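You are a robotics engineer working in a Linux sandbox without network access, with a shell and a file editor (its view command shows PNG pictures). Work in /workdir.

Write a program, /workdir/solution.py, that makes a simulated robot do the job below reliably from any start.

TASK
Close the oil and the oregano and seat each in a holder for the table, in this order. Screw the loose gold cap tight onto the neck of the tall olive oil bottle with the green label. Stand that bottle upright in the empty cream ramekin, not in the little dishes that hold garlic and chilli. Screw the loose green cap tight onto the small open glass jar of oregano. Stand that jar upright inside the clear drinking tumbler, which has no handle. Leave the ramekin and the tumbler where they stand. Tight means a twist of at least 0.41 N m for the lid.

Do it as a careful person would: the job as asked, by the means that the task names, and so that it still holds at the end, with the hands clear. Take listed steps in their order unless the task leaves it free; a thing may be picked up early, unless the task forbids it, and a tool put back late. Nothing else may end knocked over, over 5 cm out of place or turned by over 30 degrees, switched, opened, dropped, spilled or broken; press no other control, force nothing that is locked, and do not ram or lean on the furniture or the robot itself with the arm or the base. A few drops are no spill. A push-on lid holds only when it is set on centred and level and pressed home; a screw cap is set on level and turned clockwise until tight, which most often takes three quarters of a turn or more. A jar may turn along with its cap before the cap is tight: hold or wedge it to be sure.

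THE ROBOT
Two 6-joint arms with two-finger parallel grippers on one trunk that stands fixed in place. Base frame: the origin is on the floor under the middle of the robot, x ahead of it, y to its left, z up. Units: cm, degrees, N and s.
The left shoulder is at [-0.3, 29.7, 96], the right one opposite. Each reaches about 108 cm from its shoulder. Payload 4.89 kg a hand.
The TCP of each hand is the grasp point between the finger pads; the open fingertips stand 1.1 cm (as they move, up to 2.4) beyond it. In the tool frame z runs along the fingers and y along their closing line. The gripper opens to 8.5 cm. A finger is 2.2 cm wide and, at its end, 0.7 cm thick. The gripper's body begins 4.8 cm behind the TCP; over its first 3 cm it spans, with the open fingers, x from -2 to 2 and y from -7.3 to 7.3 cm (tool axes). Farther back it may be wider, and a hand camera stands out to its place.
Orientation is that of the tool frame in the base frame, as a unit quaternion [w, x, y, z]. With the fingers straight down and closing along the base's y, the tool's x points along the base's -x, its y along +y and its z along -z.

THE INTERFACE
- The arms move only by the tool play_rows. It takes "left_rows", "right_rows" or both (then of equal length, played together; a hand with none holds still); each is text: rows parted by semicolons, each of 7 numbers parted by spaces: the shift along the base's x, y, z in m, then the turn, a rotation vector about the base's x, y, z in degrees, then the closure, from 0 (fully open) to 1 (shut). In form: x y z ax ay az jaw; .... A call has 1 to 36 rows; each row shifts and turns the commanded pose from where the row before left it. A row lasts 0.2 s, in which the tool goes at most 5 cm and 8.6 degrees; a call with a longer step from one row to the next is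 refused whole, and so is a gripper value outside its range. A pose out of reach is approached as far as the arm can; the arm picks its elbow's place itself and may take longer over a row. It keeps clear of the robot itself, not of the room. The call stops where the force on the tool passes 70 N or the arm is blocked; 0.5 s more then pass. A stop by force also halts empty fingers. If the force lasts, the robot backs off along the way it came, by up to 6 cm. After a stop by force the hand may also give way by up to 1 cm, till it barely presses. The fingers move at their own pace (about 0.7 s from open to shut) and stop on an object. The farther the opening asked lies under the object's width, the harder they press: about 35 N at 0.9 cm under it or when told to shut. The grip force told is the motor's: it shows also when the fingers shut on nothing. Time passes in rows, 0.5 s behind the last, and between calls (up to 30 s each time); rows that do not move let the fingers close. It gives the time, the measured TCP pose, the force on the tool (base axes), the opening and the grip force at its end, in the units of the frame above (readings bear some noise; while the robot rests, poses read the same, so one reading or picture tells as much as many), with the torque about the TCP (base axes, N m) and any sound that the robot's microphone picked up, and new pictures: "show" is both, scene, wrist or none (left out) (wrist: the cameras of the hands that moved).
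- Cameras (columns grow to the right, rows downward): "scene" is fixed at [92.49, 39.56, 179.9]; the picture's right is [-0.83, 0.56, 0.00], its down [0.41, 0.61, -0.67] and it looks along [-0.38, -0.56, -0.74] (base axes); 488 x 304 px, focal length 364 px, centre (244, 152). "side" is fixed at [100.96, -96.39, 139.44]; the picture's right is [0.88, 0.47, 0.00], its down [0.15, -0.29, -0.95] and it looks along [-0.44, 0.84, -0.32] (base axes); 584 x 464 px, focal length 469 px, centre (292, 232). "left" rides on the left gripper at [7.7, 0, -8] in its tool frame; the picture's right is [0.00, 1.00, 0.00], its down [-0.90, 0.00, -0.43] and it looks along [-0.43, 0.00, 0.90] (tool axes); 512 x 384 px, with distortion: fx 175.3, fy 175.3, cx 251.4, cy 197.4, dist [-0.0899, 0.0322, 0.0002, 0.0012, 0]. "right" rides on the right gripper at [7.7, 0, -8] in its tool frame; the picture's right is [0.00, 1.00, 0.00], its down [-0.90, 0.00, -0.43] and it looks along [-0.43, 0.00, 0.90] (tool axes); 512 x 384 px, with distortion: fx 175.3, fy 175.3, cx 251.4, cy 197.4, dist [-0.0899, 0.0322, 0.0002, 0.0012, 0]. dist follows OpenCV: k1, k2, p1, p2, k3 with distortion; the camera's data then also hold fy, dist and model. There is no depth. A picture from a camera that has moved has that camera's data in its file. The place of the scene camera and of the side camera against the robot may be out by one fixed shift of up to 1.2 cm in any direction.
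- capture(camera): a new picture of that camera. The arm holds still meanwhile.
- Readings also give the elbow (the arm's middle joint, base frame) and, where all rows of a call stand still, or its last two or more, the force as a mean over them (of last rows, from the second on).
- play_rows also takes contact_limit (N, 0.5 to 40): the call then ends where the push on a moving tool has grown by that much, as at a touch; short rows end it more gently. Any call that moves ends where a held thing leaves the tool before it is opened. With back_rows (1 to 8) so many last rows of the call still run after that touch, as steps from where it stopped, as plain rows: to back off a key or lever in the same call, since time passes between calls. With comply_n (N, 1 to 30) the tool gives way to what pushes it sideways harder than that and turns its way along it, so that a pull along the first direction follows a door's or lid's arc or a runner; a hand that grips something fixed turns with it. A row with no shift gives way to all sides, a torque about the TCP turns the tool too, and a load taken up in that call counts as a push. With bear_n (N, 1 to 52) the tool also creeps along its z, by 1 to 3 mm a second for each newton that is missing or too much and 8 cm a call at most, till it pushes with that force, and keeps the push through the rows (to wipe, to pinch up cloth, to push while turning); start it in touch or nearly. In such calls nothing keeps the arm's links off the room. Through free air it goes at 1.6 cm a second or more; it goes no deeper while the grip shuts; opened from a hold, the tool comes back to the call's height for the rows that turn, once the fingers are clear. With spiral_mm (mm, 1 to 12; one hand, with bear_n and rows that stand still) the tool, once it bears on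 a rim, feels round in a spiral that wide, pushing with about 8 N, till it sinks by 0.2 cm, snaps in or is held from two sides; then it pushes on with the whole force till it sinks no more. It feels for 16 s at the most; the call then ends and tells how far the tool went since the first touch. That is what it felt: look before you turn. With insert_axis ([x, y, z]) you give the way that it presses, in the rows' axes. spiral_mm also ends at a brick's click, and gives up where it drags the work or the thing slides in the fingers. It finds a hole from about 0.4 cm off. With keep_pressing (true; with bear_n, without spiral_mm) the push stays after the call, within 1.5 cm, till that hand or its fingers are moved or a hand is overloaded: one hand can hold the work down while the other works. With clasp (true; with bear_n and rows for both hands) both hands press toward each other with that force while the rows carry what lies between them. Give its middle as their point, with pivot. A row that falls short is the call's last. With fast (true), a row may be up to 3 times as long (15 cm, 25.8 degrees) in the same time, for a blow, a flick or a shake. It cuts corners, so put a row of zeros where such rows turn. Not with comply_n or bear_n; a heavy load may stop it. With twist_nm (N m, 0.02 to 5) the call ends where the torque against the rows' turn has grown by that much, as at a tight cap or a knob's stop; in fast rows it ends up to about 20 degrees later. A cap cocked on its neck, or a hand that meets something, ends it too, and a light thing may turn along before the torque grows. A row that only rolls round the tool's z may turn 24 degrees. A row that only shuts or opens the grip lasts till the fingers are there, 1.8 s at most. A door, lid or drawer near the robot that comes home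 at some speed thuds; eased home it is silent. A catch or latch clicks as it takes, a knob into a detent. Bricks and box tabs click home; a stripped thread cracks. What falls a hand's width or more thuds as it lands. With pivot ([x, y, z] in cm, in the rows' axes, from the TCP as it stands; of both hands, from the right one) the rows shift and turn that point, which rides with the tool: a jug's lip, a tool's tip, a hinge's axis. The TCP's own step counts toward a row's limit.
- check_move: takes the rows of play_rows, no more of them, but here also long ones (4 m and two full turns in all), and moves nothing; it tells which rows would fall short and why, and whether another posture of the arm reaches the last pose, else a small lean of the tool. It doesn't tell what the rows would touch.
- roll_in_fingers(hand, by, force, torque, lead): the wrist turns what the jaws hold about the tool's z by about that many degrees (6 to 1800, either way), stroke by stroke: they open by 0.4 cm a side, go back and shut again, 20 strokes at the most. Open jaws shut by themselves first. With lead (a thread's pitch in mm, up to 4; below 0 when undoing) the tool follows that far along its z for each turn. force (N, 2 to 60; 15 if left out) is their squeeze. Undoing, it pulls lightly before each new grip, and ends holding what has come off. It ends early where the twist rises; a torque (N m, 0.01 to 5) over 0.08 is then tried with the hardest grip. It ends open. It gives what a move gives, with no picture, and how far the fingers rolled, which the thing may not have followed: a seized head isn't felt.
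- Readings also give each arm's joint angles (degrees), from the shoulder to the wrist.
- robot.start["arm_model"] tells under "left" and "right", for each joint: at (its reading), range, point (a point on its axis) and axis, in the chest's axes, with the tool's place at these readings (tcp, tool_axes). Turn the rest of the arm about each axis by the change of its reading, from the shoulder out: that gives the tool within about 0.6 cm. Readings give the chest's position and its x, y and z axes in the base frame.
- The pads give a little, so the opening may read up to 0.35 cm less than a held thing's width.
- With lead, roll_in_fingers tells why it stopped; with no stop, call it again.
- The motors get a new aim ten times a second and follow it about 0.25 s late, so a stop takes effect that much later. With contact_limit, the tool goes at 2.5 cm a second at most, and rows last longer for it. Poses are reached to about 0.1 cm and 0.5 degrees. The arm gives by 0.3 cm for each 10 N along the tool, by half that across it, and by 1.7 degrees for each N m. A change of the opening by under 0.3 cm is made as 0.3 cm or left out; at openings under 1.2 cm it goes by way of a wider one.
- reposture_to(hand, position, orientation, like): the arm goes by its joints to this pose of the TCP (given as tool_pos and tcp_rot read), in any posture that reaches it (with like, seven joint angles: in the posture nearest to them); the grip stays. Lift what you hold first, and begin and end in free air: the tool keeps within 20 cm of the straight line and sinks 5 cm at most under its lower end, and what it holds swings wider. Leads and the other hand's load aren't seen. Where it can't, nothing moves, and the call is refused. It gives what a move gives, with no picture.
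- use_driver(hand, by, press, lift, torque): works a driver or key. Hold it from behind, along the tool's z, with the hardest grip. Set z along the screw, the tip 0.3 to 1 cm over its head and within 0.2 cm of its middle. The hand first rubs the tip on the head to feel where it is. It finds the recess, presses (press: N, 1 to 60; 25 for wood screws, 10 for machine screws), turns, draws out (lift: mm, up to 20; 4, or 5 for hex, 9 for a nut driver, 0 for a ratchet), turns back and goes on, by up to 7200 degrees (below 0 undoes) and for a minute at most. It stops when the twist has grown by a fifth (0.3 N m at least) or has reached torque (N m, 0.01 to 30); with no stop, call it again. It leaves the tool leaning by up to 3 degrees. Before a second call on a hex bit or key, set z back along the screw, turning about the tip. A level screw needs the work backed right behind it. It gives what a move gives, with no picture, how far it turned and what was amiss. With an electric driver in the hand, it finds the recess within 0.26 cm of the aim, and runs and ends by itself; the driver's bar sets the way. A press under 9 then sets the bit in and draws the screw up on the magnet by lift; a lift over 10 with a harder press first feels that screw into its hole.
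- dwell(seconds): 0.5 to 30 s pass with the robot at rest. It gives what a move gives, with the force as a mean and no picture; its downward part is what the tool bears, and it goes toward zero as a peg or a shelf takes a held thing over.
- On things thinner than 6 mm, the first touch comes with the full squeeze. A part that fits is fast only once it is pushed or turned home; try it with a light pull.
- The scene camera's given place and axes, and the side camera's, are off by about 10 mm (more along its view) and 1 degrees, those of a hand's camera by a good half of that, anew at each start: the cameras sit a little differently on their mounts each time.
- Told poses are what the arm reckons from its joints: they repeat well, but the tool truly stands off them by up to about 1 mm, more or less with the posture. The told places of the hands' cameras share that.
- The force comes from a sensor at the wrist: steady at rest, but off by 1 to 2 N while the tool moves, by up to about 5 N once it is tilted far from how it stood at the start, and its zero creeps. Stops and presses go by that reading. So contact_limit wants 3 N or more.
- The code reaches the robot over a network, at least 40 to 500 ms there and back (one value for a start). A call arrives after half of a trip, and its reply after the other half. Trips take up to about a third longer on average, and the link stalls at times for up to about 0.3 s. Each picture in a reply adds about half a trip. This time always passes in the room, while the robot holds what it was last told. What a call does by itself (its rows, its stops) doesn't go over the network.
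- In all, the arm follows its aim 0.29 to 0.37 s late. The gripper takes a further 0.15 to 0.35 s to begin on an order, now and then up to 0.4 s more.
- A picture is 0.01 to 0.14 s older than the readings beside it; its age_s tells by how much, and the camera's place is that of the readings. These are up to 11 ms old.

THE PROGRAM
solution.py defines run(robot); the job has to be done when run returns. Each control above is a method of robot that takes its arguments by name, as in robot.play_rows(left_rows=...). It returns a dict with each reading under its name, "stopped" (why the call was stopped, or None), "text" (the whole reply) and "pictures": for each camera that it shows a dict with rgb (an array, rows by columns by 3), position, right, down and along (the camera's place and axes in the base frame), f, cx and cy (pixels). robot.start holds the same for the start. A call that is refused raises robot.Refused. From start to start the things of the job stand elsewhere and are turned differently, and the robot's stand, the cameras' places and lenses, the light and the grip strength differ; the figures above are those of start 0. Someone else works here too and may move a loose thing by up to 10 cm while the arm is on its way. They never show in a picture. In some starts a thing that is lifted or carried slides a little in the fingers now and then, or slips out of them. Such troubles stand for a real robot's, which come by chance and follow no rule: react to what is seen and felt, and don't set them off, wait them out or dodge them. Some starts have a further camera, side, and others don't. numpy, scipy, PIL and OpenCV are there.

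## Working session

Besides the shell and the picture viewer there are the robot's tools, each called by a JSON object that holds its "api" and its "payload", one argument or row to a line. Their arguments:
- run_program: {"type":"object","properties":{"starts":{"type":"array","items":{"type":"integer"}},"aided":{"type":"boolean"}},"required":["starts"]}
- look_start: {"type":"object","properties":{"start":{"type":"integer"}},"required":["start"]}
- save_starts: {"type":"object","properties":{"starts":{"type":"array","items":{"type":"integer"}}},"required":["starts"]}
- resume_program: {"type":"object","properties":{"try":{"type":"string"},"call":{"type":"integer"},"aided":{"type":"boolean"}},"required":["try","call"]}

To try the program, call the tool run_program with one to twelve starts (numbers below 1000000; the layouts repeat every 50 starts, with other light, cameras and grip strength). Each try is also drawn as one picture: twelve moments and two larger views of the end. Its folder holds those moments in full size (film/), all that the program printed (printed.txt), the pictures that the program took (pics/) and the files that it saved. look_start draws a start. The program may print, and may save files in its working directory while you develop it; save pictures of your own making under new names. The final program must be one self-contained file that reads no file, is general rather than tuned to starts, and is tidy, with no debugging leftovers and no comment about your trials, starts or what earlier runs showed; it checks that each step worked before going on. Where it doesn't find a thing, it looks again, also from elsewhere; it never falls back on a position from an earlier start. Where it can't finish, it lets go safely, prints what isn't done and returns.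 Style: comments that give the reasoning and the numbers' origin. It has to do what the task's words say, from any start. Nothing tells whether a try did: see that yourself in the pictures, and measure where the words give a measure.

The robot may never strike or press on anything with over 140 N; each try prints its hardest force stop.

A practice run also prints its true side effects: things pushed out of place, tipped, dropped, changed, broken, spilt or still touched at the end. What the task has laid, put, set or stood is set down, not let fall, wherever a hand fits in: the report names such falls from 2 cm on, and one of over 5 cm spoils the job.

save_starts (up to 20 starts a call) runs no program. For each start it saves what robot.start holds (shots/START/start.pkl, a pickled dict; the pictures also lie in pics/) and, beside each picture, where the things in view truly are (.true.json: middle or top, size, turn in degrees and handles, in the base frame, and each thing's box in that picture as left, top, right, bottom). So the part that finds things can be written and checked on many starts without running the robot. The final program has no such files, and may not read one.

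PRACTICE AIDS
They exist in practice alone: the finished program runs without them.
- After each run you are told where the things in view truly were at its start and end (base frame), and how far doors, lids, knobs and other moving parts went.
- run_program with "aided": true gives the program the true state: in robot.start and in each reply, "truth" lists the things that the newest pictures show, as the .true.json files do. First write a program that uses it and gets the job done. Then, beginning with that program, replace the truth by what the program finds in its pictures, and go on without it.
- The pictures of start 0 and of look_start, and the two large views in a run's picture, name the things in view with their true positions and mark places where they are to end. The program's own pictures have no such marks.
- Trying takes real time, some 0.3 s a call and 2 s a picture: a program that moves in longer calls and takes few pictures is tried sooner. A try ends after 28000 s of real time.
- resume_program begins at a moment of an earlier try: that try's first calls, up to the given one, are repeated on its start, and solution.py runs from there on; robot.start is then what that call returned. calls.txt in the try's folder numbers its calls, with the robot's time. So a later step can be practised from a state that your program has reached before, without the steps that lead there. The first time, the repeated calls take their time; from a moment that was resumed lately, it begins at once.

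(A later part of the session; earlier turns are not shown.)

```bash
cd /workdir && cat src/p5_plan.py
```

```text
# ---------------------------------------------------------------- room to move

WIDE = 1.5  # the clearance kept where there is a choice: five times the error of a place
TIGHT = 0.4  # the least clearance that will do for a slow, straight approach
LANE = 9.0  # the length of that approach: it starts clear of the widest thing
LIFT = 0.9  # half of what the pads cover: carried this low, a thing that slides stays between them
HOVER = 1.9  # the room left over a rim: more than a thing can slide and still be held
BLOCKED = -99.0  # the margin of what is out of reach
# Where an idle hand waits: high, and aside of all the work.
REST = {LEFT: (np.array([52.0, 42.0, 132.0]), side_frame(15, 25)), RIGHT: (np.array([46.0, -36.0, 126.0]), top_frame(0))}


class Grip(typing.NamedTuple):
    """How a hand takes a thing."""

    hand: str
    height: float  # of the point at which it grips
    depth: float  # how far beyond the TCP that point lies
    width: float  # of the thing there
    lift: float = LIFT  # how high it has to be able to lift the thing

    @property
    def opening(self):
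        """The gap with which the hand comes and goes: 1.2 to spare on either side."""
        return min(self.width + 2.4, OPEN)


# To hold a vessel against the twist: the bottle over its middle, with the hand above the low
# things, and the jar as low as the hand's cable box allows.
HOLD = {"bottle": Grip(LEFT, 15.5, 0.0, 6.2), "jar": Grip(LEFT, 6.3, 0.4, 4.3)}
# To move a thing about: the open jar by its neck, a cap with the fingertips 0.2 above the counter.
MOVE = {"bottle": HOLD["bottle"], "jar": Grip(RIGHT, 9.3, 1.3, 3.3),
        "gold cap": Grip(RIGHT, 1.1, 1.5, 3.25), "green cap": Grip(RIGHT, 1.1, 1.5, 3.9)}
# To lift a closed vessel into its holder: the heavy bottle by its neck, where the cap lies over
# the fingers, and the jar by its cap, which stays above the tumbler's rim.
HOIST = {"bottle": Grip(LEFT, 25.4, 0.8, 2.7, SHAPES["ramekin"].height + HOVER),
         "jar": Grip(RIGHT, 9.5, 1.0, 3.9, SHAPES["tumbler"].height + HOVER)}
# To set the closed jar up again if it has fallen; the width lies between its body's and its cap's.
RAISE = Grip(RIGHT, 6.3, 1.0, 4.1)


def roomy(options, margin):
    """The options with a wide margin, in their order; then the tight ones, the best first."""
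    tight = []
    for option in options:
        room = margin(option)
        if room >= WIDE:
            yield option
        elif room >= TIGHT:
            tight.append((room, option))
    yield from (option for _, option in sorted(tight, key=lambda entry: -entry[0]))


def best_margin(options, margin):
    """The margin of the roomiest option; more than wide is not looked for."""
    best = BLOCKED
    for option in options:
        best = max(best, margin(option))
        if best >= WIDE:
            break
    return best


class Thing:
    """A thing and its pose (the middle of its foot, its axes), on the counter or in a hand."""

    def __init__(self, name, rig):
        self.name, self.rig = name, rig
        self.shape, self.mouth = SHAPES[name], SHAPES[name].height
        self.hand, self.grip, self.local = None, None, None
        self.screwed = 0.0  # of a cap: by how many degrees it has been turned on
        self.dropped = False  # of a cap: it has fallen, and may have landed any way up
        self.inverted = False  # of a dropped cap: it would not go on, so it is taken to be upside down
        self.tight = False  # of a vessel: its cap is screwed on
        self.loose = True  # not yet in its holder, and as a holder still empty

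    def put(self, pose, hand=None):
        """Note its pose; in a hand it rides with the tool from now on."""
        tcp, frame = self.rig.pose(hand) if hand else (np.zeros(3), np.eye(3))
        self.hand, self.local = hand, (frame.T @ (pose[0] - tcp), frame.T @ pose[1])

    def lose(self):
        """Note that it has fallen; it is somewhere near until it is found again."""
        self.put((above(self.foot, 0), np.eye(3)))
        self.dropped, self.inverted = True, False

    def pose_with(self, tool):
        return tool[0] + tool[1] @ self.local[0], tool[1] @ self.local[1]

    @property
    def pose(self):
        return self.pose_with(self.rig.pose(self.hand)) if self.hand else self.local

    @property
    def foot(self):
        return self.pose[0]

    @property
    def middle(self):
        return self.at(self.shape.height / 2)

    @property
    def lowest(self):
        """The height of its lowest point over the counter."""
        foot, axes = self.pose
        return foot[2] - self.shape.radius * math.hypot(*axes[:2, 2]) - COUNTER

    def at(self, height):
        """The point of its axis at this height over its foot."""
        foot, axes = self.pose
        return foot + height * axes[:, 2]

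    def tool_for(self, foot, yaw=0.0):
        """The tool's pose that holds it upright at `foot`, turned by `yaw` from how it is now."""
        frame = turn(UP * yaw) @ righting(self.pose[1]) @ self.rig.pose(self.hand)[1]
        return foot - frame @ self.local[0], frame

    def spheres(self, pose):
        """Its bulk in a hand: the rim of its foot, and balls up its axis."""
        radius = self.shape.radius
        balls = [(*((radius - 0.3) * heading(a))[:2], 0.3, 0.3) for a in range(0, 360, 30)]
        bottom = radius
        for radius, top in self.shape.tiers:
            balls += [(0, 0, z, radius) for z in np.arange(bottom, top, radius)]
            bottom = top
        balls = np.array(balls)
        return np.c_[pose[0] + balls[:, :3] @ pose[1].T, balls[:, 3]]


class Planner:
    """Keeps arms and loads off the things, the room and each other."""

    HEADROOM = 11.0  # an idle hand travels above all that is lower than the jar, known or not

    def __init__(self, rig, things):
        self.rig, self.things = rig, things
        self.dishes = []  # what looks like the ramekin but for its colour
        self.edge = 60.0  # the counter's front edge; the survey measures it
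        self.chance = np.random.default_rng(0)

    @property
    def strip(self):
        """The x between which loads are carried and set down: behind that lie a board and other flat things."""
        return self.edge + 2.5, self.edge + 24

    def cylinders(self, hand, ignore):
        """Rows of x, y, radius and top for all that is in this hand's way."""
        standing = [t for t in self.things.values() if t.local and t not in ignore and not (hand and t.hand == hand)]
        rows = [(*t.foot[:2], radius, t.foot[2] + top) for t in standing for radius, top in t.shape.tiers]
        return np.reshape(rows + [(*foot[:2], 4.5, COUNTER + 5) for foot in self.dishes], (-1, 4))

    @staticmethod
    def gaps(spheres, cylinders, others):
        """How far spheres keep from each cylinder, and last from other spheres."""
        beside = np.linalg.norm(spheres[:, None, :2] - cylinders[:, :2], axis=2) - cylinders[:, 2]
        over = spheres[:, 2:3] - cylinders[:, 3]
        apart = np.hypot(np.maximum(beside, 0), np.maximum(over, 0)) + np.minimum(np.maximum(beside, over), 0)
        between = np.linalg.norm(spheres[:, None, :3] - others[:, :3], axis=2) - others[:, 3]
        return np.r_[(apart - spheres[:, 3:]).min(0), (between - spheres[:, 3:]).min()]

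    def at_rest(self, hand):
        arm = self.rig.arms[hand]
        return arm.spheres(arm.solve(REST[hand]), OPEN)

    def gauge(self, hand, ignore=(), gap=None, other_arm=None):
        """A function from joint angles to clearances, as things stand; the counter's comes first."""
        arm, cylinders = self.rig.arms[hand], self.cylinders(hand, ignore)
        gap = self.rig.gap(hand) if gap is None else gap
        other_arm = self.rig.spheres(OTHER[hand]) if other_arm is None else other_arm
        loads = [t for t in self.things.values() if t.hand == hand and t not in ignore]

        def clearances(joints):
            spheres = np.vstack([arm.spheres(joints, gap)]
                                + [t.spheres(t.pose_with(arm.chain(joints)[0])) for t in loads])
            x, y, z, radius = spheres.T
            room = [(z - radius)[x > self.edge - 15].min(initial=200) - COUNTER,
                    (self.edge + 42 - x - radius).min(),  # tall things and a shelf stand behind that
                    (np.maximum(y + 42, 160 - z) - radius).min(),  # the hood over the stove
                    arm.slack(joints) / 8]  # 12 degrees count as wide
            return np.r_[room, self.gaps(spheres, cylinders, other_arm)]
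        return clearances

    def margin(self, hand, poses, gauge, floor=0.0):
        """The least clearance at these poses; far below zero if one is out of reach.

        The counter's height is known exactly, so it only has to be cleared by `floor`.
        """
        least, joints = np.inf, None
        for pose in poses:
            joints = self.rig.arms[hand].solve(pose, joints)
            if joints is None:
                return BLOCKED
            height, *clear = gauge(joints)
            least = min(least, *clear) if height >= floor else BLOCKED
            if least < TIGHT:
                break
        return least

    def grasps(self, thing, grip):
        """Tool poses that grip a thing, the plainest first."""
        hand, height, depth = grip[:3]
        easy = self.rig.arms[hand].easy_yaw(thing.foot)
        if hand == LEFT:
            # The bottle's body is taken by its flat faces. A dip lifts the hand's rear off the counter;
            # but at the neck the fingers are level, or the bottle would hang aslant once its cap lay on them.
            dips = (0,) if grip is HOIST["bottle"] else (4, 20) if grip is HOLD["bottle"] else (4,)
            first, every = (bearing(thing.pose[1][:, 0]), 90) if grip is HOLD["bottle"] else (easy, 10)
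            yaws = sorted(wrap(first + np.arange(0, 360, every)), key=lambda yaw: abs(yaw - easy))
            frames = [(side_frame(yaw, dip), 0) for dip in dips for yaw in yaws if -90 < yaw < 70]
        elif grip is RAISE:
            # The more the hand leans back over the cap now, the less it leans once the jar stands.
            # Beside a neighbour, it may have to take the cap itself, or the foot.
            yaw = bearing(-thing.pose[1][:, 2])
            frames = [(frame, rise) for rise in (0, 3.2, -3) for lean in (45, 35, 25, 10, -10, -25, -45)
                      for frame in (top_frame(yaw, lean), top_frame(yaw + 180, -lean))]
        else:
            # A lean reaches farther, or gets round a neighbour; it lowers a corner of the fingertips.
            yaws = [easy + yaw for yaw in sorted(range(-140, 141, 20), key=abs)]
            if lies(thing.pose[1]):
                yaws = [bearing(side * thing.pose[1][:, 2]) for side in (1, -1)]
            frames = [(top_frame(yaw, lean), 0.017 * abs(lean)) for lean in (0, 12, 24, -12, -24, 36) for yaw in yaws]
        return [(thing.at(height + rise) - depth * frame[:, 2], frame) for frame, rise in frames]

    def lane(self, thing, grip, ignore=(), other_arm=None):
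        """A function that gives the margin of the open hand's straight way to a grip, and of the lift after it."""
        gauge = self.gauge(grip.hand, [thing, *ignore], grip.opening, other_arm)
        return lambda pose: self.margin(
            grip.hand, [backed(pose, LANE * share) for share in (0, 0.5, 1)] + [shifted(pose, UP * grip.lift)], gauge)

    def both_lanes(self, thing, grip, goal):
        """A margin for grasps that also counts the room with the thing upright at the goal, at any yaw."""
        here = self.lane(thing, grip)
        there = self.lane(thing, grip, [t for t in self.things.values() if dist(t.foot[:2], goal[:2]) < 1])
        upright, by_lean = righting(thing.pose[1]), {}

        def margin(grasp):
            lean = tuple(np.round(upright[2] @ np.c_[grasp[0] - thing.foot, grasp[1]], 2))
            if lean not in by_lean:
                turns = (turn(UP * yaw) @ upright for yaw in sorted(range(-180, 180, 20), key=abs))
                by_lean[lean] = best_margin(((goal + t @ (grasp[0] - thing.foot), t @ grasp[1]) for t in turns), there)
            return by_lean[lean] if by_lean[lean] < TIGHT else min(by_lean[lean], here(grasp))
        return margin

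    def spots(self, thing, near):
        """Free places for the thing on the counter's front strip, those close to `near` and roomy first."""
        grid = ground_grid((self.edge + thing.shape.radius + 1.5, self.strip[1]), (-40, 30), 1.5).reshape(-1, 3)
        others = self.cylinders(None, [thing])
        free = (np.linalg.norm(grid[:, None, :2] - others[:, :2], axis=2) - others[:, 2]).min(1) - thing.shape.radius
        if thing.name in HOLD:  # glass keeps as far from the edge as from the other things
            free = np.minimum(free, grid[:, 0] - self.edge - thing.shape.radius)
        cost = np.linalg.norm(grid - above(near, 0), axis=1) - 6 * np.minimum(free, 4)
        return [grid[i] for i in np.argsort(cost) if free[i] > WIDE]

    def vias(self, arm, start, goal, loads):
        """Poses that a way may lead through: behind and above its ends, and scattered between them."""
        (first, joints), (last, end_joints) = start, goal
        top = max(first[0][2], last[0][2])
        for end, back in itertools.product((first, last), (0, 6, 14)):
            x, y, z = backed(end, back)[0]
            for height in (z, *(top + rise for rise in (0, 3, 7, 11, 16, 24, 31))):
                yield np.array([x, y, height]), end[1]
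        chance = self.chance
        for spread in np.linspace(2, 16, 200):
            share = chance.uniform()
            x, y = between(first, last, share)[0][:2] + chance.normal(0, spread, 2)
            # The hand turns the way round that its joints allow, and keeps a load upright.
            frame = turn(UP * chance.normal(0, 2 * spread)) @ arm.chain(joints + (end_joints - joints) * share)[0][1]
            for load in loads:
                if not lies(load.pose[1]):
                    frame = righting(frame @ load.local[1]) @ frame
                ahead = (frame @ load.local[0])[0]
                x = np.clip(x + ahead, *self.strip) - ahead
            yield np.array([x, y, top + chance.choice([0, 0, 0, 4, 9, 16, 24, 31])]), frame

    def route(self, hand, goal, wide):
        """Poses that lead the hand to its goal with the clearance `wide`, or None.

        The cheapest way through the via poses is tried, and the legs that are blocked are struck out.
        """
        arm, gauge, start = self.rig.arms[hand], self.gauge(hand), self.rig.pose(hand)
        nodes = [(start, self.rig.joints(hand)), (goal, arm.solve(goal))]
        if nodes[1][1] is None:
            return None
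        ends = [(pose[0], gauge(joints)) for pose, joints in nodes]
        loads = [t for t in self.things.values() if t.hand == hand]
        wanted = np.full(len(ends[0][1]), wide)
        wanted[0] = min(wide, LIFT) if loads else self.HEADROOM
        reach = [t.pose_with(pose)[0][0] for t in loads for pose in (start, goal)] + list(self.strip)
        nearest, farthest = min(reach) - 0.5, max(reach) + 0.5

        def fits(pose, joints):
            # Tight ends are as they are, but farther from them the way has to widen.
            need = np.min([wanted] + [clear + 0.2 * max(dist(pose[0], point) - 4, 0) for point, clear in ends], 0)
            over_strip = all(nearest < t.pose_with(pose)[0][0] < farthest for t in loads)
            return joints is not None and over_strip and (gauge(joints) > need - 0.2).all()

        def free(a, b):
            count = len(stepped([a[0], b[0]], 2, 8)) - 1
            # A coarse look along the whole leg finds most blocks sooner.
            for step in sorted(range(1, count), key=lambda n: -(n & -n)):
                pose, guess = between(a[0], b[0], step / count), a[1] + (b[1] - a[1]) * step / count
                joints = arm.solve(pose, guess)
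                if not fits(pose, joints) or np.abs(joints - guess).max() > 45:
                    return False
            return True

        if free(*nodes):
            return [goal]
        nodes += [node for node in ((pose, arm.solve(pose)) for pose in self.vias(arm, *nodes, loads)) if fits(*node)]
        points = np.array([pose[0] for pose, _ in nodes])
        # A stop costs 3, and rising costs extra: what is carried low cannot fall far.
        rise = np.maximum(points[:, 2] - points[:2, 2].max(), 0) * (2.0 if loads else 0.1)
        cost = np.linalg.norm(points[:, None] - points, axis=2) + rise + rise[:, None] + 3
        tried = {}
        while len(tried) < 6000:
            before = csgraph.dijkstra(cost, indices=0, return_predecessors=True)[1]
            if before[1] < 0:
                break
            way = [1]
            while way[0]:
                way.insert(0, before[way[0]])
            for leg in zip(way, way[1:]):
                if leg not in tried:
                    tried[leg] = free(nodes[leg[0]], nodes[leg[1]])
                if not tried[leg]:
                    cost[leg] = cost[leg[::-1]] = np.inf
                    break
            else:
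                return [nodes[n][0] for n in way[1:]]
        return None

    def travel(self, hand, goals, step=4.0, limit=None):
        """Go to the first of the goals to which there is a way; returns that goal."""
        failed = []
        for goal in goals:
            # A goal much like one that could not be reached is no better.
            if any(dist(goal[0], point) < 4 and np.linalg.norm(turn_between(frame, goal[1])) < 40 for point, frame in failed):
                continue
            poses = self.route(hand, goal, WIDE) or self.route(hand, goal, WIDE / 2)
            if poses:
                self.rig.move(hand, *poses, step=step, limit=limit)
                return goal
            failed.append(goal)
            if len(failed) == 6:
                break
        raise Trouble(f"there is no free way for the {hand} hand")
```

```bash
cd /workdir && cat src/p6_eyes.py
```

```text
# ---------------------------------------------------------------- finding things

class Eyes:
    """Finds the things with the hand cameras and keeps their poses up to date."""

    # Position, yaw and lean for the left hand, mirrored for the right: higher than the bottle,
    # and so that each part of the counter is seen from several sides.
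    SURVEY = [((46, 15, 126), -10, 35), ((64, 15, 126), -35, 15), ((70, 24, 126), 0, 5),
              ((66, 32, 125), 50, 8), ((64, 45, 125), -60, 15), ((47, 45, 123), 10, 40)]
    # From near by, true outlines score 0.5 to 0.8, and glass before clutter 0.3; an empty place scores 0.1.
    GONE, SURE = 0.25, 0.42
    ASTRAY = 13.0  # how far from its place a thing is sought that someone may have moved

    def __init__(self, rig, planner, things):
        self.rig, self.planner, self.things = rig, planner, things
        self.speckle, self.rounds = Speckle(), 0
        self.missed = set()  # the names of things that a picture should have shown, but did not

    def unblocked(self, camera, target, cylinders, other_arm):
        """Whether a narrow cone from the camera to just before the target is free."""
        sight = np.c_[np.linspace(camera, target + 3 * unit(camera - target), 12), np.linspace(0, 1.5, 12)]
        return self.planner.gaps(sight, cylinders, other_arm).min() > 0

    def look(self, hand):
        """Take a picture, and check the places of all loose things that stand in plain view of it."""
        view = self.rig.capture(hand)
        self.speckle.correct([view])
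        for thing in self.things.values():
            # Farther off, one picture shows too little; the jar's outline is the faintest.
            if not thing.loose or thing.hand or dist(view.place, thing.middle) > (40 if thing.name == "jar" else 60):
                continue
            if (thing.shape.votes(view, thing.foot[None], thing.pose[1], 0.7)[1].mean() > 0.6 and
                    self.unblocked(view.place, thing.middle, self.planner.cylinders(None, [thing]), view.other_arm)):
                score = thing.shape.fit([view], thing.pose, 0.4)[0]
                if score < self.GONE:
                    self.missed.add(thing.name)
                elif score > self.SURE:
                    self.missed.discard(thing.name)
        return view

    @staticmethod
    def _scan(shape, views, spots, turns, count):
        """The poses that score best on these spots, with any of these axes; no two are at one place."""
        feet = [spots + (shape.radius * UP - shape.height / 2 * axes[:, 2]) * lies(axes) for axes in turns]
        scores = np.array([shape.score(views, *poses, 1.4) for poses in zip(feet, turns)])
        best = scores.max(0)
        for _ in range(count):
            i = best.argmax()
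            t = scores[:, i].argmax()
            yield feet[t][i], turns[t]
            best[np.linalg.norm(spots - spots[i], axis=1) < 3] = -1

    @staticmethod
    def _fallen(shape, views, spots, count):
        """The likeliest poses of the closed jar on its side: all headings are tried round each green spot."""
        spots = above(spots, shape.radius)
        green, turns = greenness(views, spots), [lying(yaw) for yaw in range(0, 360, 10)]
        for _ in range(count):
            apart = np.linalg.norm(spots - spots[green.argmax()], axis=1)
            feet = [spots[apart < 1.6] - (shape.height - 0.9) * axes[:, 2] for axes in turns]
            scores = np.array([shape.score(views, *poses, 1.4) for poses in zip(feet, turns)])
            t, i = np.unravel_index(scores.argmax(), scores.shape)
            yield feet[t][i], turns[t]
            green[apart < 4] = -1

    def candidates(self, thing, views, grid, taken):
        """The likeliest poses on a grid, the best first: merit, score of the outline alone, pose."""
        shape, spots, colour = thing.shape, grid.reshape(-1, 3), thing.name
        for foot, radius in taken:
            spots = spots[np.linalg.norm(spots[:, :2] - foot[:2], axis=1) > radius + shape.radius - 2]
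        # A small, plain outline has many chance rivals, which only the colour rules out.
        count = 12 if thing.name.endswith("cap") else 4
        upright = [turn(UP * yaw) for yaw in ((0, 30, 60) if shape.square else (0,))]
        poses = list(self._scan(shape, views, spots, upright, count))
        if thing.name.endswith("cap") and thing.dropped:
            poses += self._scan(shape, views, spots, [lying(yaw) for yaw in range(0, 360, 30)], count)
        if thing.name == "jar" and thing.tight:
            poses += self._fallen(shape, views, spots, 3)
            colour = "green cap"
        fits = [shape.fit(views, pose, 0.6, 20) for pose in poses]
        found = [(score - 0.4 * wrong_colour(colour, views, pose, shape.height), score, pose) for score, pose in fits]
        return sorted(found, key=lambda entry: -entry[0])

    def _sweep(self):
        """Pictures of the whole counter from both hands; each round stands a little elsewhere."""
        rig, views = self.rig, []
        if rig.joints(LEFT)[4] < 0:
            rig.reposture(LEFT, (np.array([44.0, 40.0, 132.0]), top_frame(0)), Arm.ABOVE)
        change = (0, 1, -1)[self.rounds % 3]
        self.rounds += 1
        for (x, y, z), yaw, lean in self.SURVEY:
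            goals = {hand: (np.array([x - 3.0 * abs(change), side * y, z]), top_frame(side * yaw + 15 * change, lean))
                     for hand, side in ((LEFT, 1), (RIGHT, -1))}
            rig.move_both(goals)
            views += [rig.capture(LEFT), rig.capture(RIGHT)]
        rig.move_both({LEFT: (np.array([44.0, 40.0, 132.0]), top_frame(0)), RIGHT: REST[RIGHT]})
        rig.reposture(LEFT, REST[LEFT], Arm.SIDE)
        return views

    def survey(self):
        """Find all loose things anew. Both hands are empty and high when it starts."""
        views = self._sweep()
        self.speckle.start(views)
        self.missed.clear()
        edge = self.planner.edge = self.speckle.front_edge(views)
        taken = [(t.foot, t.shape.radius) for t in self.things.values() if not t.loose]
        doubtful = []
        # The things with the clearest outlines come first, and their places are then taken.
        for thing in [t for t in self.things.values() if t.loose]:
            grid = ground_grid((edge + thing.shape.radius, edge + 40), (-62, 62), 0.5)
            found, last = self.candidates(thing, views, grid, taken), [thing.pose] if thing.local else []
            # It is the one thing that idle hands do not pass over: they stay up until its place is sure.
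            if thing.name == "bottle" and found[0][0] < self.SURE:
                raise Trouble("the bottle is not found")
            thing.put(found[0][2])
            taken.append((thing.foot, thing.shape.radius))
            if thing.name == "bottle":
                for view in views:
                    view.hide(thing.shape, thing.pose)
                continue
            if thing.name == "ramekin":
                others = [pose[0] for _, score, pose in found[1:] if score > 0.45]
                self.planner.dishes = [foot for foot in others if dist(foot, thing.foot) > 9]
            rivals = [pose for merit, _, pose in found[:3] if merit > found[0][0] - 0.1]
            if found[0][0] < 0.5 or len(rivals) > 1:
                # One that hardly shows may be hidden by a neighbour, and still be where it was left.
                doubtful.append((thing, last + rivals))
        for thing, rivals in doubtful:
            self.settle(thing, rivals)

    def settle(self, thing, rivals):
        """Find out by close looks at which of these poses the thing stands."""
        for pose in rivals:
            thing.put(pose)
            with contextlib.suppress(Trouble):
                self.locate(thing, RIGHT)
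                self.rest(RIGHT)
                return
        thing.put(rivals[0])
        raise Trouble(f"the {thing.name} is not found")

    def rest(self, hand):
        if dist(self.rig.pose(hand)[0], REST[hand][0]) > 1:
            self.planner.travel(hand, [REST[hand]])

    def viewpoints(self, hand, target, subjects, aside, near):
        """Poses that look at a point, from `aside` of the arm's own direction and from `near` on."""
        planner = self.planner
        yaw = self.rig.arms[hand].easy_yaw(target) + aside
        frame, tilts = (side_frame, (15, 30, 45)) if hand == LEFT else (top_frame, (15, 30, 45, 60, 0))
        options = sorted(itertools.product((0, 5, 10, 17, 25), (0, -20, 20, -40, 40, -70, 70), range(len(tilts))),
                         key=lambda o: o[0] + abs(o[1]) / 4 + 2 * o[2])
        gauge = planner.gauge(hand)
        cylinders, other_arm = planner.cylinders(hand, subjects), self.rig.spheres(OTHER[hand])

        def margin(pose):
            camera = pose[0] + pose[1] @ [7.7, 0, -8]
            room = planner.margin(hand, [pose], gauge, planner.HEADROOM) - 1
            # A view that is partly blocked is a last resort.
            return room if self.unblocked(camera, target, cylinders, other_arm) else min(room, 1.0)
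        return roomy((backed((target, frame(yaw + turned, tilts[tilt])), near + farther)
                      for farther, turned, tilt in options), margin)

    def look_at(self, hand, target, subjects, asides=(-35, 35), near=14.0):
        views = []
        for aside in asides:
            self.planner.travel(hand, self.viewpoints(hand, target, subjects, aside, near))
            views.append(self.look(hand))
        return views

    def seek(self, thing, views):
        """Look for a loose thing round its last place; returns how far off it is, or None."""
        x, y, _ = thing.middle
        front = max(x - self.ASTRAY, self.planner.edge)
        grid = ground_grid((front, front + 2 * self.ASTRAY), (y - self.ASTRAY, y + self.ASTRAY), 0.35)
        taken = [(t.foot, t.shape.radius) for t in self.things.values() if t is not thing and not t.hand]
        found = [entry for entry in self.candidates(thing, views, grid, taken) if entry[0] >= self.SURE]
        if not found:
            return None
        # A fair match at the known place goes before a better one elsewhere.
        offs = [dist((foot + thing.shape.height / 2 * axes[:, 2])[:2], (x, y)) for _, _, (foot, axes) in found]
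        choice = min(range(len(found)), key=lambda i: offs[i] > 1 or found[i][0] < found[0][0] - 0.15)
        (_, score, pose), off = found[choice], offs[choice]
        # Two views leave the bottle's yaw uncertain by 10 degrees: the known pose stands unless it is clearly worse.
        known_score, known = thing.shape.fit(views, thing.pose, 0.4, 4)
        if off < 1 and known_score > score - 0.06:
            pose = known
        thing.put(pose)
        return off

    def locate(self, thing, hand):
        """Look closely at a standing thing, from more sides if need be, and follow it if it has moved."""
        for asides in ((-35, 35), (0, -70, 70), (-20, 20)):
            views = self.look_at(hand, thing.middle, [thing], asides)
            off = self.seek(thing, views)
            if off is not None and off < 5:
                self.missed.discard(thing.name)
                return views
        raise Trouble(f"the {thing.name} is not where it was seen")

    def follow(self, hand):
        """Find the things that were missed: someone may have moved them into the hands' way."""
        for thing in [t for t in self.things.values() if t.name in self.missed and t.loose and not t.hand]:
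            self.locate(thing, hand)
        self.missed.clear()

    def confirm(self, thing, views, reach=0.6, least=SURE):
        """Whether the last view shows the thing at its place; if so, all the views refine that place."""
        _, pose = thing.shape.fit(views, thing.pose, reach, 10)
        # The two hands' cameras may disagree by 0.4.
        if thing.shape.fit(views[-1:], pose, 0.4)[0] < least:
            return False
        thing.put(pose)
        return True

    def sees_round(self, holder, views):
        """Whether the views show a filled holder at its place: its front scores 0.55 to 0.85."""
        return holder.shape.front().fit(views, holder.pose, 1.0)[0] > 0.48  # by chance, up to 0.45
```

```bash
cd /workdir && sed -n 1,260p src/p7_job.py
```

```text
# ---------------------------------------------------------------- picking and placing

class Hands:
    """Takes things, carries them and sets them down."""

    def __init__(self, rig, planner, eyes, things):
        self.rig, self.planner, self.eyes, self.things = rig, planner, eyes, things

    def load(self, hand):
        return next((thing for thing in self.things.values() if thing.hand == hand), None)

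    def holds(self, thing):
        return self.rig.gap(thing.hand) > thing.grip.width - 0.6

    def check_hold(self, thing):
        if not self.holds(thing):
            raise Trouble(f"the {thing.name} has slipped out")

    def make_way(self, hand):
        """Send the other hand to rest, unless it is holding something."""
        if not self.load(OTHER[hand]):
            self.eyes.rest(OTHER[hand])

    def take(self, thing, grip, goal=None, views=None):
        """Grip a thing, in a way that also lets the hand hold it at `goal`; `views` have located it already."""
        rig, planner, eyes, hand = self.rig, self.planner, self.eyes, grip.hand
        self.make_way(hand)
        rig.set_gap(hand, grip.opening)
        for again in range(3):
            if not (views and eyes.confirm(thing, views + eyes.look_at(hand, thing.middle, [thing], [0]))):
                views = eyes.locate(thing, hand)
            eyes.follow(hand)
            margin = planner.lane(thing, grip) if goal is None else planner.both_lanes(thing, grip, goal)
            start = planner.travel(hand, (backed(grasp, LANE) for grasp in roomy(planner.grasps(thing, grip), margin)))
            foot, axes = thing.pose
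            # It may have been moved while the hand was on its way, and so may a neighbour. Any doubt
            # sends the hand back; but one that arises twice at the same place is due to the view.
            last_look = eyes.look(hand)
            if eyes.confirm(thing, views + [last_look], least=eyes.GONE if again else eyes.SURE) and (again or not eyes.missed):
                break
        else:
            raise Trouble(f"the {thing.name} does not stay at its place")
        change = thing.pose[1] @ axes.T
        start = thing.foot + change @ (start[0] - foot), change @ start[1]
        rig.place(hand, start)
        if rig.feel(hand, backed(start, -LANE), 6, step=0.5):
            rig.move(hand, start, step=1.5)
            raise Trouble(f"the {hand} hand met something on its way to the {thing.name}")
        rig.place(hand, backed(start, -LANE))
        self.shut_on(thing, grip)

    def shut_on(self, thing, grip):
        """Shut the fingers on the thing and check its width."""
        hand, thing.grip = grip.hand, grip
        gap = self.rig.set_gap(hand, 0)
        tcp, frame = self.rig.pose(hand)
        # The pads push it to their middle.
        closing = unit(frame[:, 1] * [1, 1, 0])
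        thing.put(shifted(thing.pose, closing * (closing @ (tcp - thing.at(grip.height)))), hand)
        # The reading is good to 0.1; the bottle's body, 6 degrees askew, is 0.3 wider.
        if abs(gap - grip.width) > 0.4:
            self.release(thing)
            raise Trouble(f"the fingers closed to {gap:.1f} cm on the {thing.name}")

    def release(self, thing, height=0.0):
        """Leave a thing that rests at this height over the counter; the fingers draw straight back."""
        rig, hand, (foot, axes) = self.rig, thing.hand, thing.pose
        thing.put((foot, axes) if lies(axes) else (above(foot, height), righting(axes) @ axes))
        tool = rig.pose(hand)
        # The bottle may hang by its cap, and would then go along with a finger. So the hand
        # first hands over the weight (0.2 press with 13 N), and opens on its way further down.
        if thing.grip is HOIST["bottle"]:
            rig.move(hand, shifted(tool, -0.2 * UP), step=0.2)
            tool = shifted(tool, -1.2 * UP)
        rig.set_gap(hand, thing.grip.opening)
        rig.move(hand, tool, backed(tool, LANE), step=1.5)

    def carry(self, thing, places, height, lift=LIFT, into=None, other_arm=None):
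        """Bring a held thing to `height` over the first of the places where it can be let go."""
        rig, planner, hand = self.rig, self.planner, thing.hand
        if hand == LEFT:
            # Its camera has only looked ahead: the right one checks what stands along the way.
            self.eyes.look(RIGHT)
            self.eyes.follow(RIGHT)
            self.eyes.rest(RIGHT)
        if thing.lowest < lift - 0.2:
            rig.move(hand, shifted(rig.pose(hand), UP * (lift - thing.lowest)), step=1.2)
        self.check_hold(thing)
        gauge = planner.gauge(hand, [thing, into], thing.grip.opening, other_arm)

        def options():
            for foot in places:
                # The right hand turns no more than it must; the left one ends with its wrist free.
                first = 0 if hand == RIGHT else rig.arms[LEFT].easy_yaw(foot) - bearing(rig.pose(LEFT)[1][:, 2])
                yield from (thing.tool_for(foot, first + yaw) for yaw in sorted(range(-180, 180, 15), key=abs))

        def margin(pose):
            return planner.margin(hand, [pose, shifted(pose, UP * height), backed(pose, LANE)], gauge)
        # A bottle that slides down onto the counter takes its 6 N off the hand, and must not be dragged on.
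        limit = 4.5 if thing.grip is HOLD["bottle"] else None
        planner.travel(hand, (shifted(pose, UP * height) for pose in roomy(options(), margin)), 2.5, limit)
        self.check_hold(thing)

    def lower(self, thing, foot):
        """Let a held thing down toward `foot` till it touches; returns how high over it that was."""
        rig, hand = self.rig, thing.hand
        rig.place(hand, thing.tool_for(np.r_[foot[:2], thing.foot[2]]))
        rig.feel(hand, thing.tool_for(foot - 2 * UP), 4)  # a light thing may have slid up by over 1
        self.check_hold(thing)
        return thing.foot[2] - foot[2]

    def set_down(self, thing, places):
        """Carry a held thing to one of these places on the counter and leave it there, upright."""
        self.carry(thing, places, HOVER if thing.foot[2] > COUNTER + 2 else LIFT)
        if self.lower(thing, above(thing.foot, 0)) > HOVER + 0.3:
            raise Trouble(f"the {thing.name} met something above the counter")
        self.release(thing)

    def shift(self, vessel, places):
        """Move a standing vessel to one of these places; one that slides down on the way is taken anew."""
        for _ in range(5):
            if not vessel.hand:
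                self.take(vessel, MOVE[vessel.name], places[0])
            try:
                return self.set_down(vessel, places)
            except Stopped:
                self.check_hold(vessel)
                self.lay(vessel)
        raise Trouble(f"the {vessel.name} is stopped again and again")

    def caught(self):
        """Whether the held cap is over the held neck: then, and only then, a push aside meets force.

        Of the 0.7 from side to side, 0.25 is play, and the two arms resist the rest with about 5 N.
        """
        rig, forces = self.rig, []
        # Lifted by 0.35 the cap no longer presses, so that friction on the rim cannot pass for a catch.
        middle, across = shifted(rig.pose(RIGHT), 0.35 * UP), rig.pose(LEFT)[1][:, 1]
        for side in (-0.35, 0.35):
            rig.move(RIGHT, shifted(middle, side * across), step=0.4)
            forces.append(across @ rig.state["right_force"])
        rig.move(RIGHT, middle, shifted(middle, -0.3 * UP), step=0.4)
        return forces[0] - forces[1] > 2.5

    def insert(self, thing, foot, into, is_in):
        """Let a held thing down past a rim to its seat at `foot`; returns whether it got there, as `is_in` tells."""
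        rig, hand = self.rig, thing.hand
        hover = rig.pose(hand)
        self.lower(thing, foot)
        if is_in():
            return True
        # The ramekin leaves 0.3 of play and a cap less: feel round on the rim. The tumbler would tip.
        if into.name != "tumbler":
            rig.play({hand: [rig.pose(hand)] * 4}, bear_n=9, spiral_mm=6, insert_axis=[0, 0, -1])
            self.check_hold(thing)
            # A search that ends in the seat may end leaning on its side.
            rig.move(hand, thing.tool_for(np.r_[foot[:2], thing.foot[2]]), step=0.4)
            if is_in():
                return True
        rig.move(hand, hover, step=0.8)
        return False

    def touch_down(self, thing):
        """Let a held thing straight down till it touches."""
        self.rig.feel(thing.hand, shifted(self.rig.pose(thing.hand), -UP * (thing.lowest + 2)), 4)

    def lay(self, thing):
        """Leave a held thing on the counter where it is, and as it is."""
        self.touch_down(thing)
        self.release(thing)

    def take_aside(self, thing, grip, room):
        """Bring a fallen thing, as it lies, over a free place; `room` gives a margin for the tool's pose there."""
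        rig, planner = self.rig, self.planner
        self.take(thing, grip)
        rig.move(RIGHT, shifted(rig.pose(RIGHT), UP * LIFT), step=1.2)
        (tcp, frame), middle, gauge = rig.pose(RIGHT), thing.middle, planner.gauge(RIGHT, gap=grip.opening)

        def options():
            # With its top toward the arm, the hand can lean back over it.
            for spot, aside in itertools.product(planner.spots(thing, middle), sorted(range(-180, 180, 30), key=abs)):
                change = turn(UP * (rig.arms[RIGHT].easy_yaw(spot) + aside - bearing(thing.foot - middle)))
                yield np.r_[spot[:2], middle[2]] + change @ (tcp - middle), change @ frame

        def margin(pose):
            clear = planner.margin(RIGHT, [pose, backed(pose, LANE)], gauge)
            return clear if clear < TIGHT else min(clear, room(shifted(pose, -UP * LIFT)))
        planner.travel(RIGHT, roomy(options(), margin), 2.5)
        self.check_hold(thing)

    def room_to_raise(self, jar, pose):
        """The margin with which the hand could stand the jar up if it lay at this pose."""
        planner, now = self.planner, (jar.pose, jar.hand)
        jar.put(pose)
        room = best_margin(planner.grasps(jar, RAISE), planner.both_lanes(jar, RAISE, planner.spots(jar, jar.foot)[0]))
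        jar.put(*now)
        return room

    def set_up(self, jar):
        """Stand the fallen jar upright again."""
        if self.room_to_raise(jar, jar.pose) < 1.0:
            self.take_aside(jar, RAISE, lambda tool: self.room_to_raise(jar, jar.pose_with(tool)))
            self.lay(jar)
        spots = self.planner.spots(jar, jar.foot)
        self.take(jar, RAISE, spots[0])
        self.set_down(jar, spots)

    @staticmethod
    def quarter_turns(cap, tool):
        """Pairs of tool poses that turn the cap held at `tool` from an end onto its side, and on to its other end.

        The hand leans less to the side of its camera. The cap's middle lies 0.45 behind the fingertips
        and as far toward their corner that is low while it stands: so both corners clear the counter.
        """
        foot, axes = cap.pose_with(tool)
        end, side, depth = cap.shape.height / 2, cap.shape.radius, tip_reach(cap.grip.width) - 0.45

        def pose(lean, height, aside):
            frame = top_frame(bearing(tool[1][:, 1]) - 90, lean)
            return above(foot + end * axes[:, 2], height) - frame @ [aside, 0, depth], frame
        onto_side = [] if lies(axes) else [(pose(-50, end, -0.45), pose(40, side, -0.45))]
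        return onto_side + [(pose(-50, side, 0.45), pose(40, end, 0.45))]

    def turn_over(self, cap):
        """Bring a dropped cap from its side onto an end, or from one end onto the other."""
        rig, grip = self.rig, MOVE[cap.name]
        gauge = self.planner.gauge(RIGHT, [cap], grip.opening)

        def room(tool):
            turns = self.quarter_turns(cap, tool)
            return self.planner.margin(RIGHT, [*turns[0], backed(turns[-1][1], LANE)], gauge)
        self.take_aside(cap, grip, room)
        self.touch_down(cap)
        place, rise = above(cap.middle, 0), 1.5 * UP  # so high, a swing keeps its rim off the counter
        for first, last in self.quarter_turns(cap, rig.pose(RIGHT)):
            rig.set_gap(RIGHT, grip.width + 1.2)
            rig.move(RIGHT, shifted(rig.pose(RIGHT), rise), shifted(first, rise), first, step=2)
            rig.set_gap(RIGHT, 0)
            self.check_hold(cap)
            rig.move(RIGHT, shifted(first, rise), shifted(last, rise), step=2)
            rig.feel(RIGHT, last, 4)
        cap.put((place, np.eye(3)), RIGHT)
        cap.inverted = False
        self.release(cap)

    def let_go(self):
        """Set down whatever the hands hold, and take them clear."""
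        for hand in (RIGHT, LEFT):
            thing = self.load(hand)
            # What is held high may be over a rim, and goes to a free place first.
            if thing and self.holds(thing) and thing.lowest > LIFT + 0.3 and not lies(thing.pose[1]):
                with contextlib.suppress(Trouble):
                    self.set_down(thing, self.planner.spots(thing, thing.foot))
            if self.load(hand) and self.holds(thing):
                self.lay(thing)
            elif self.load(hand):
                thing.lose()
            self.eyes.rest(hand)
```

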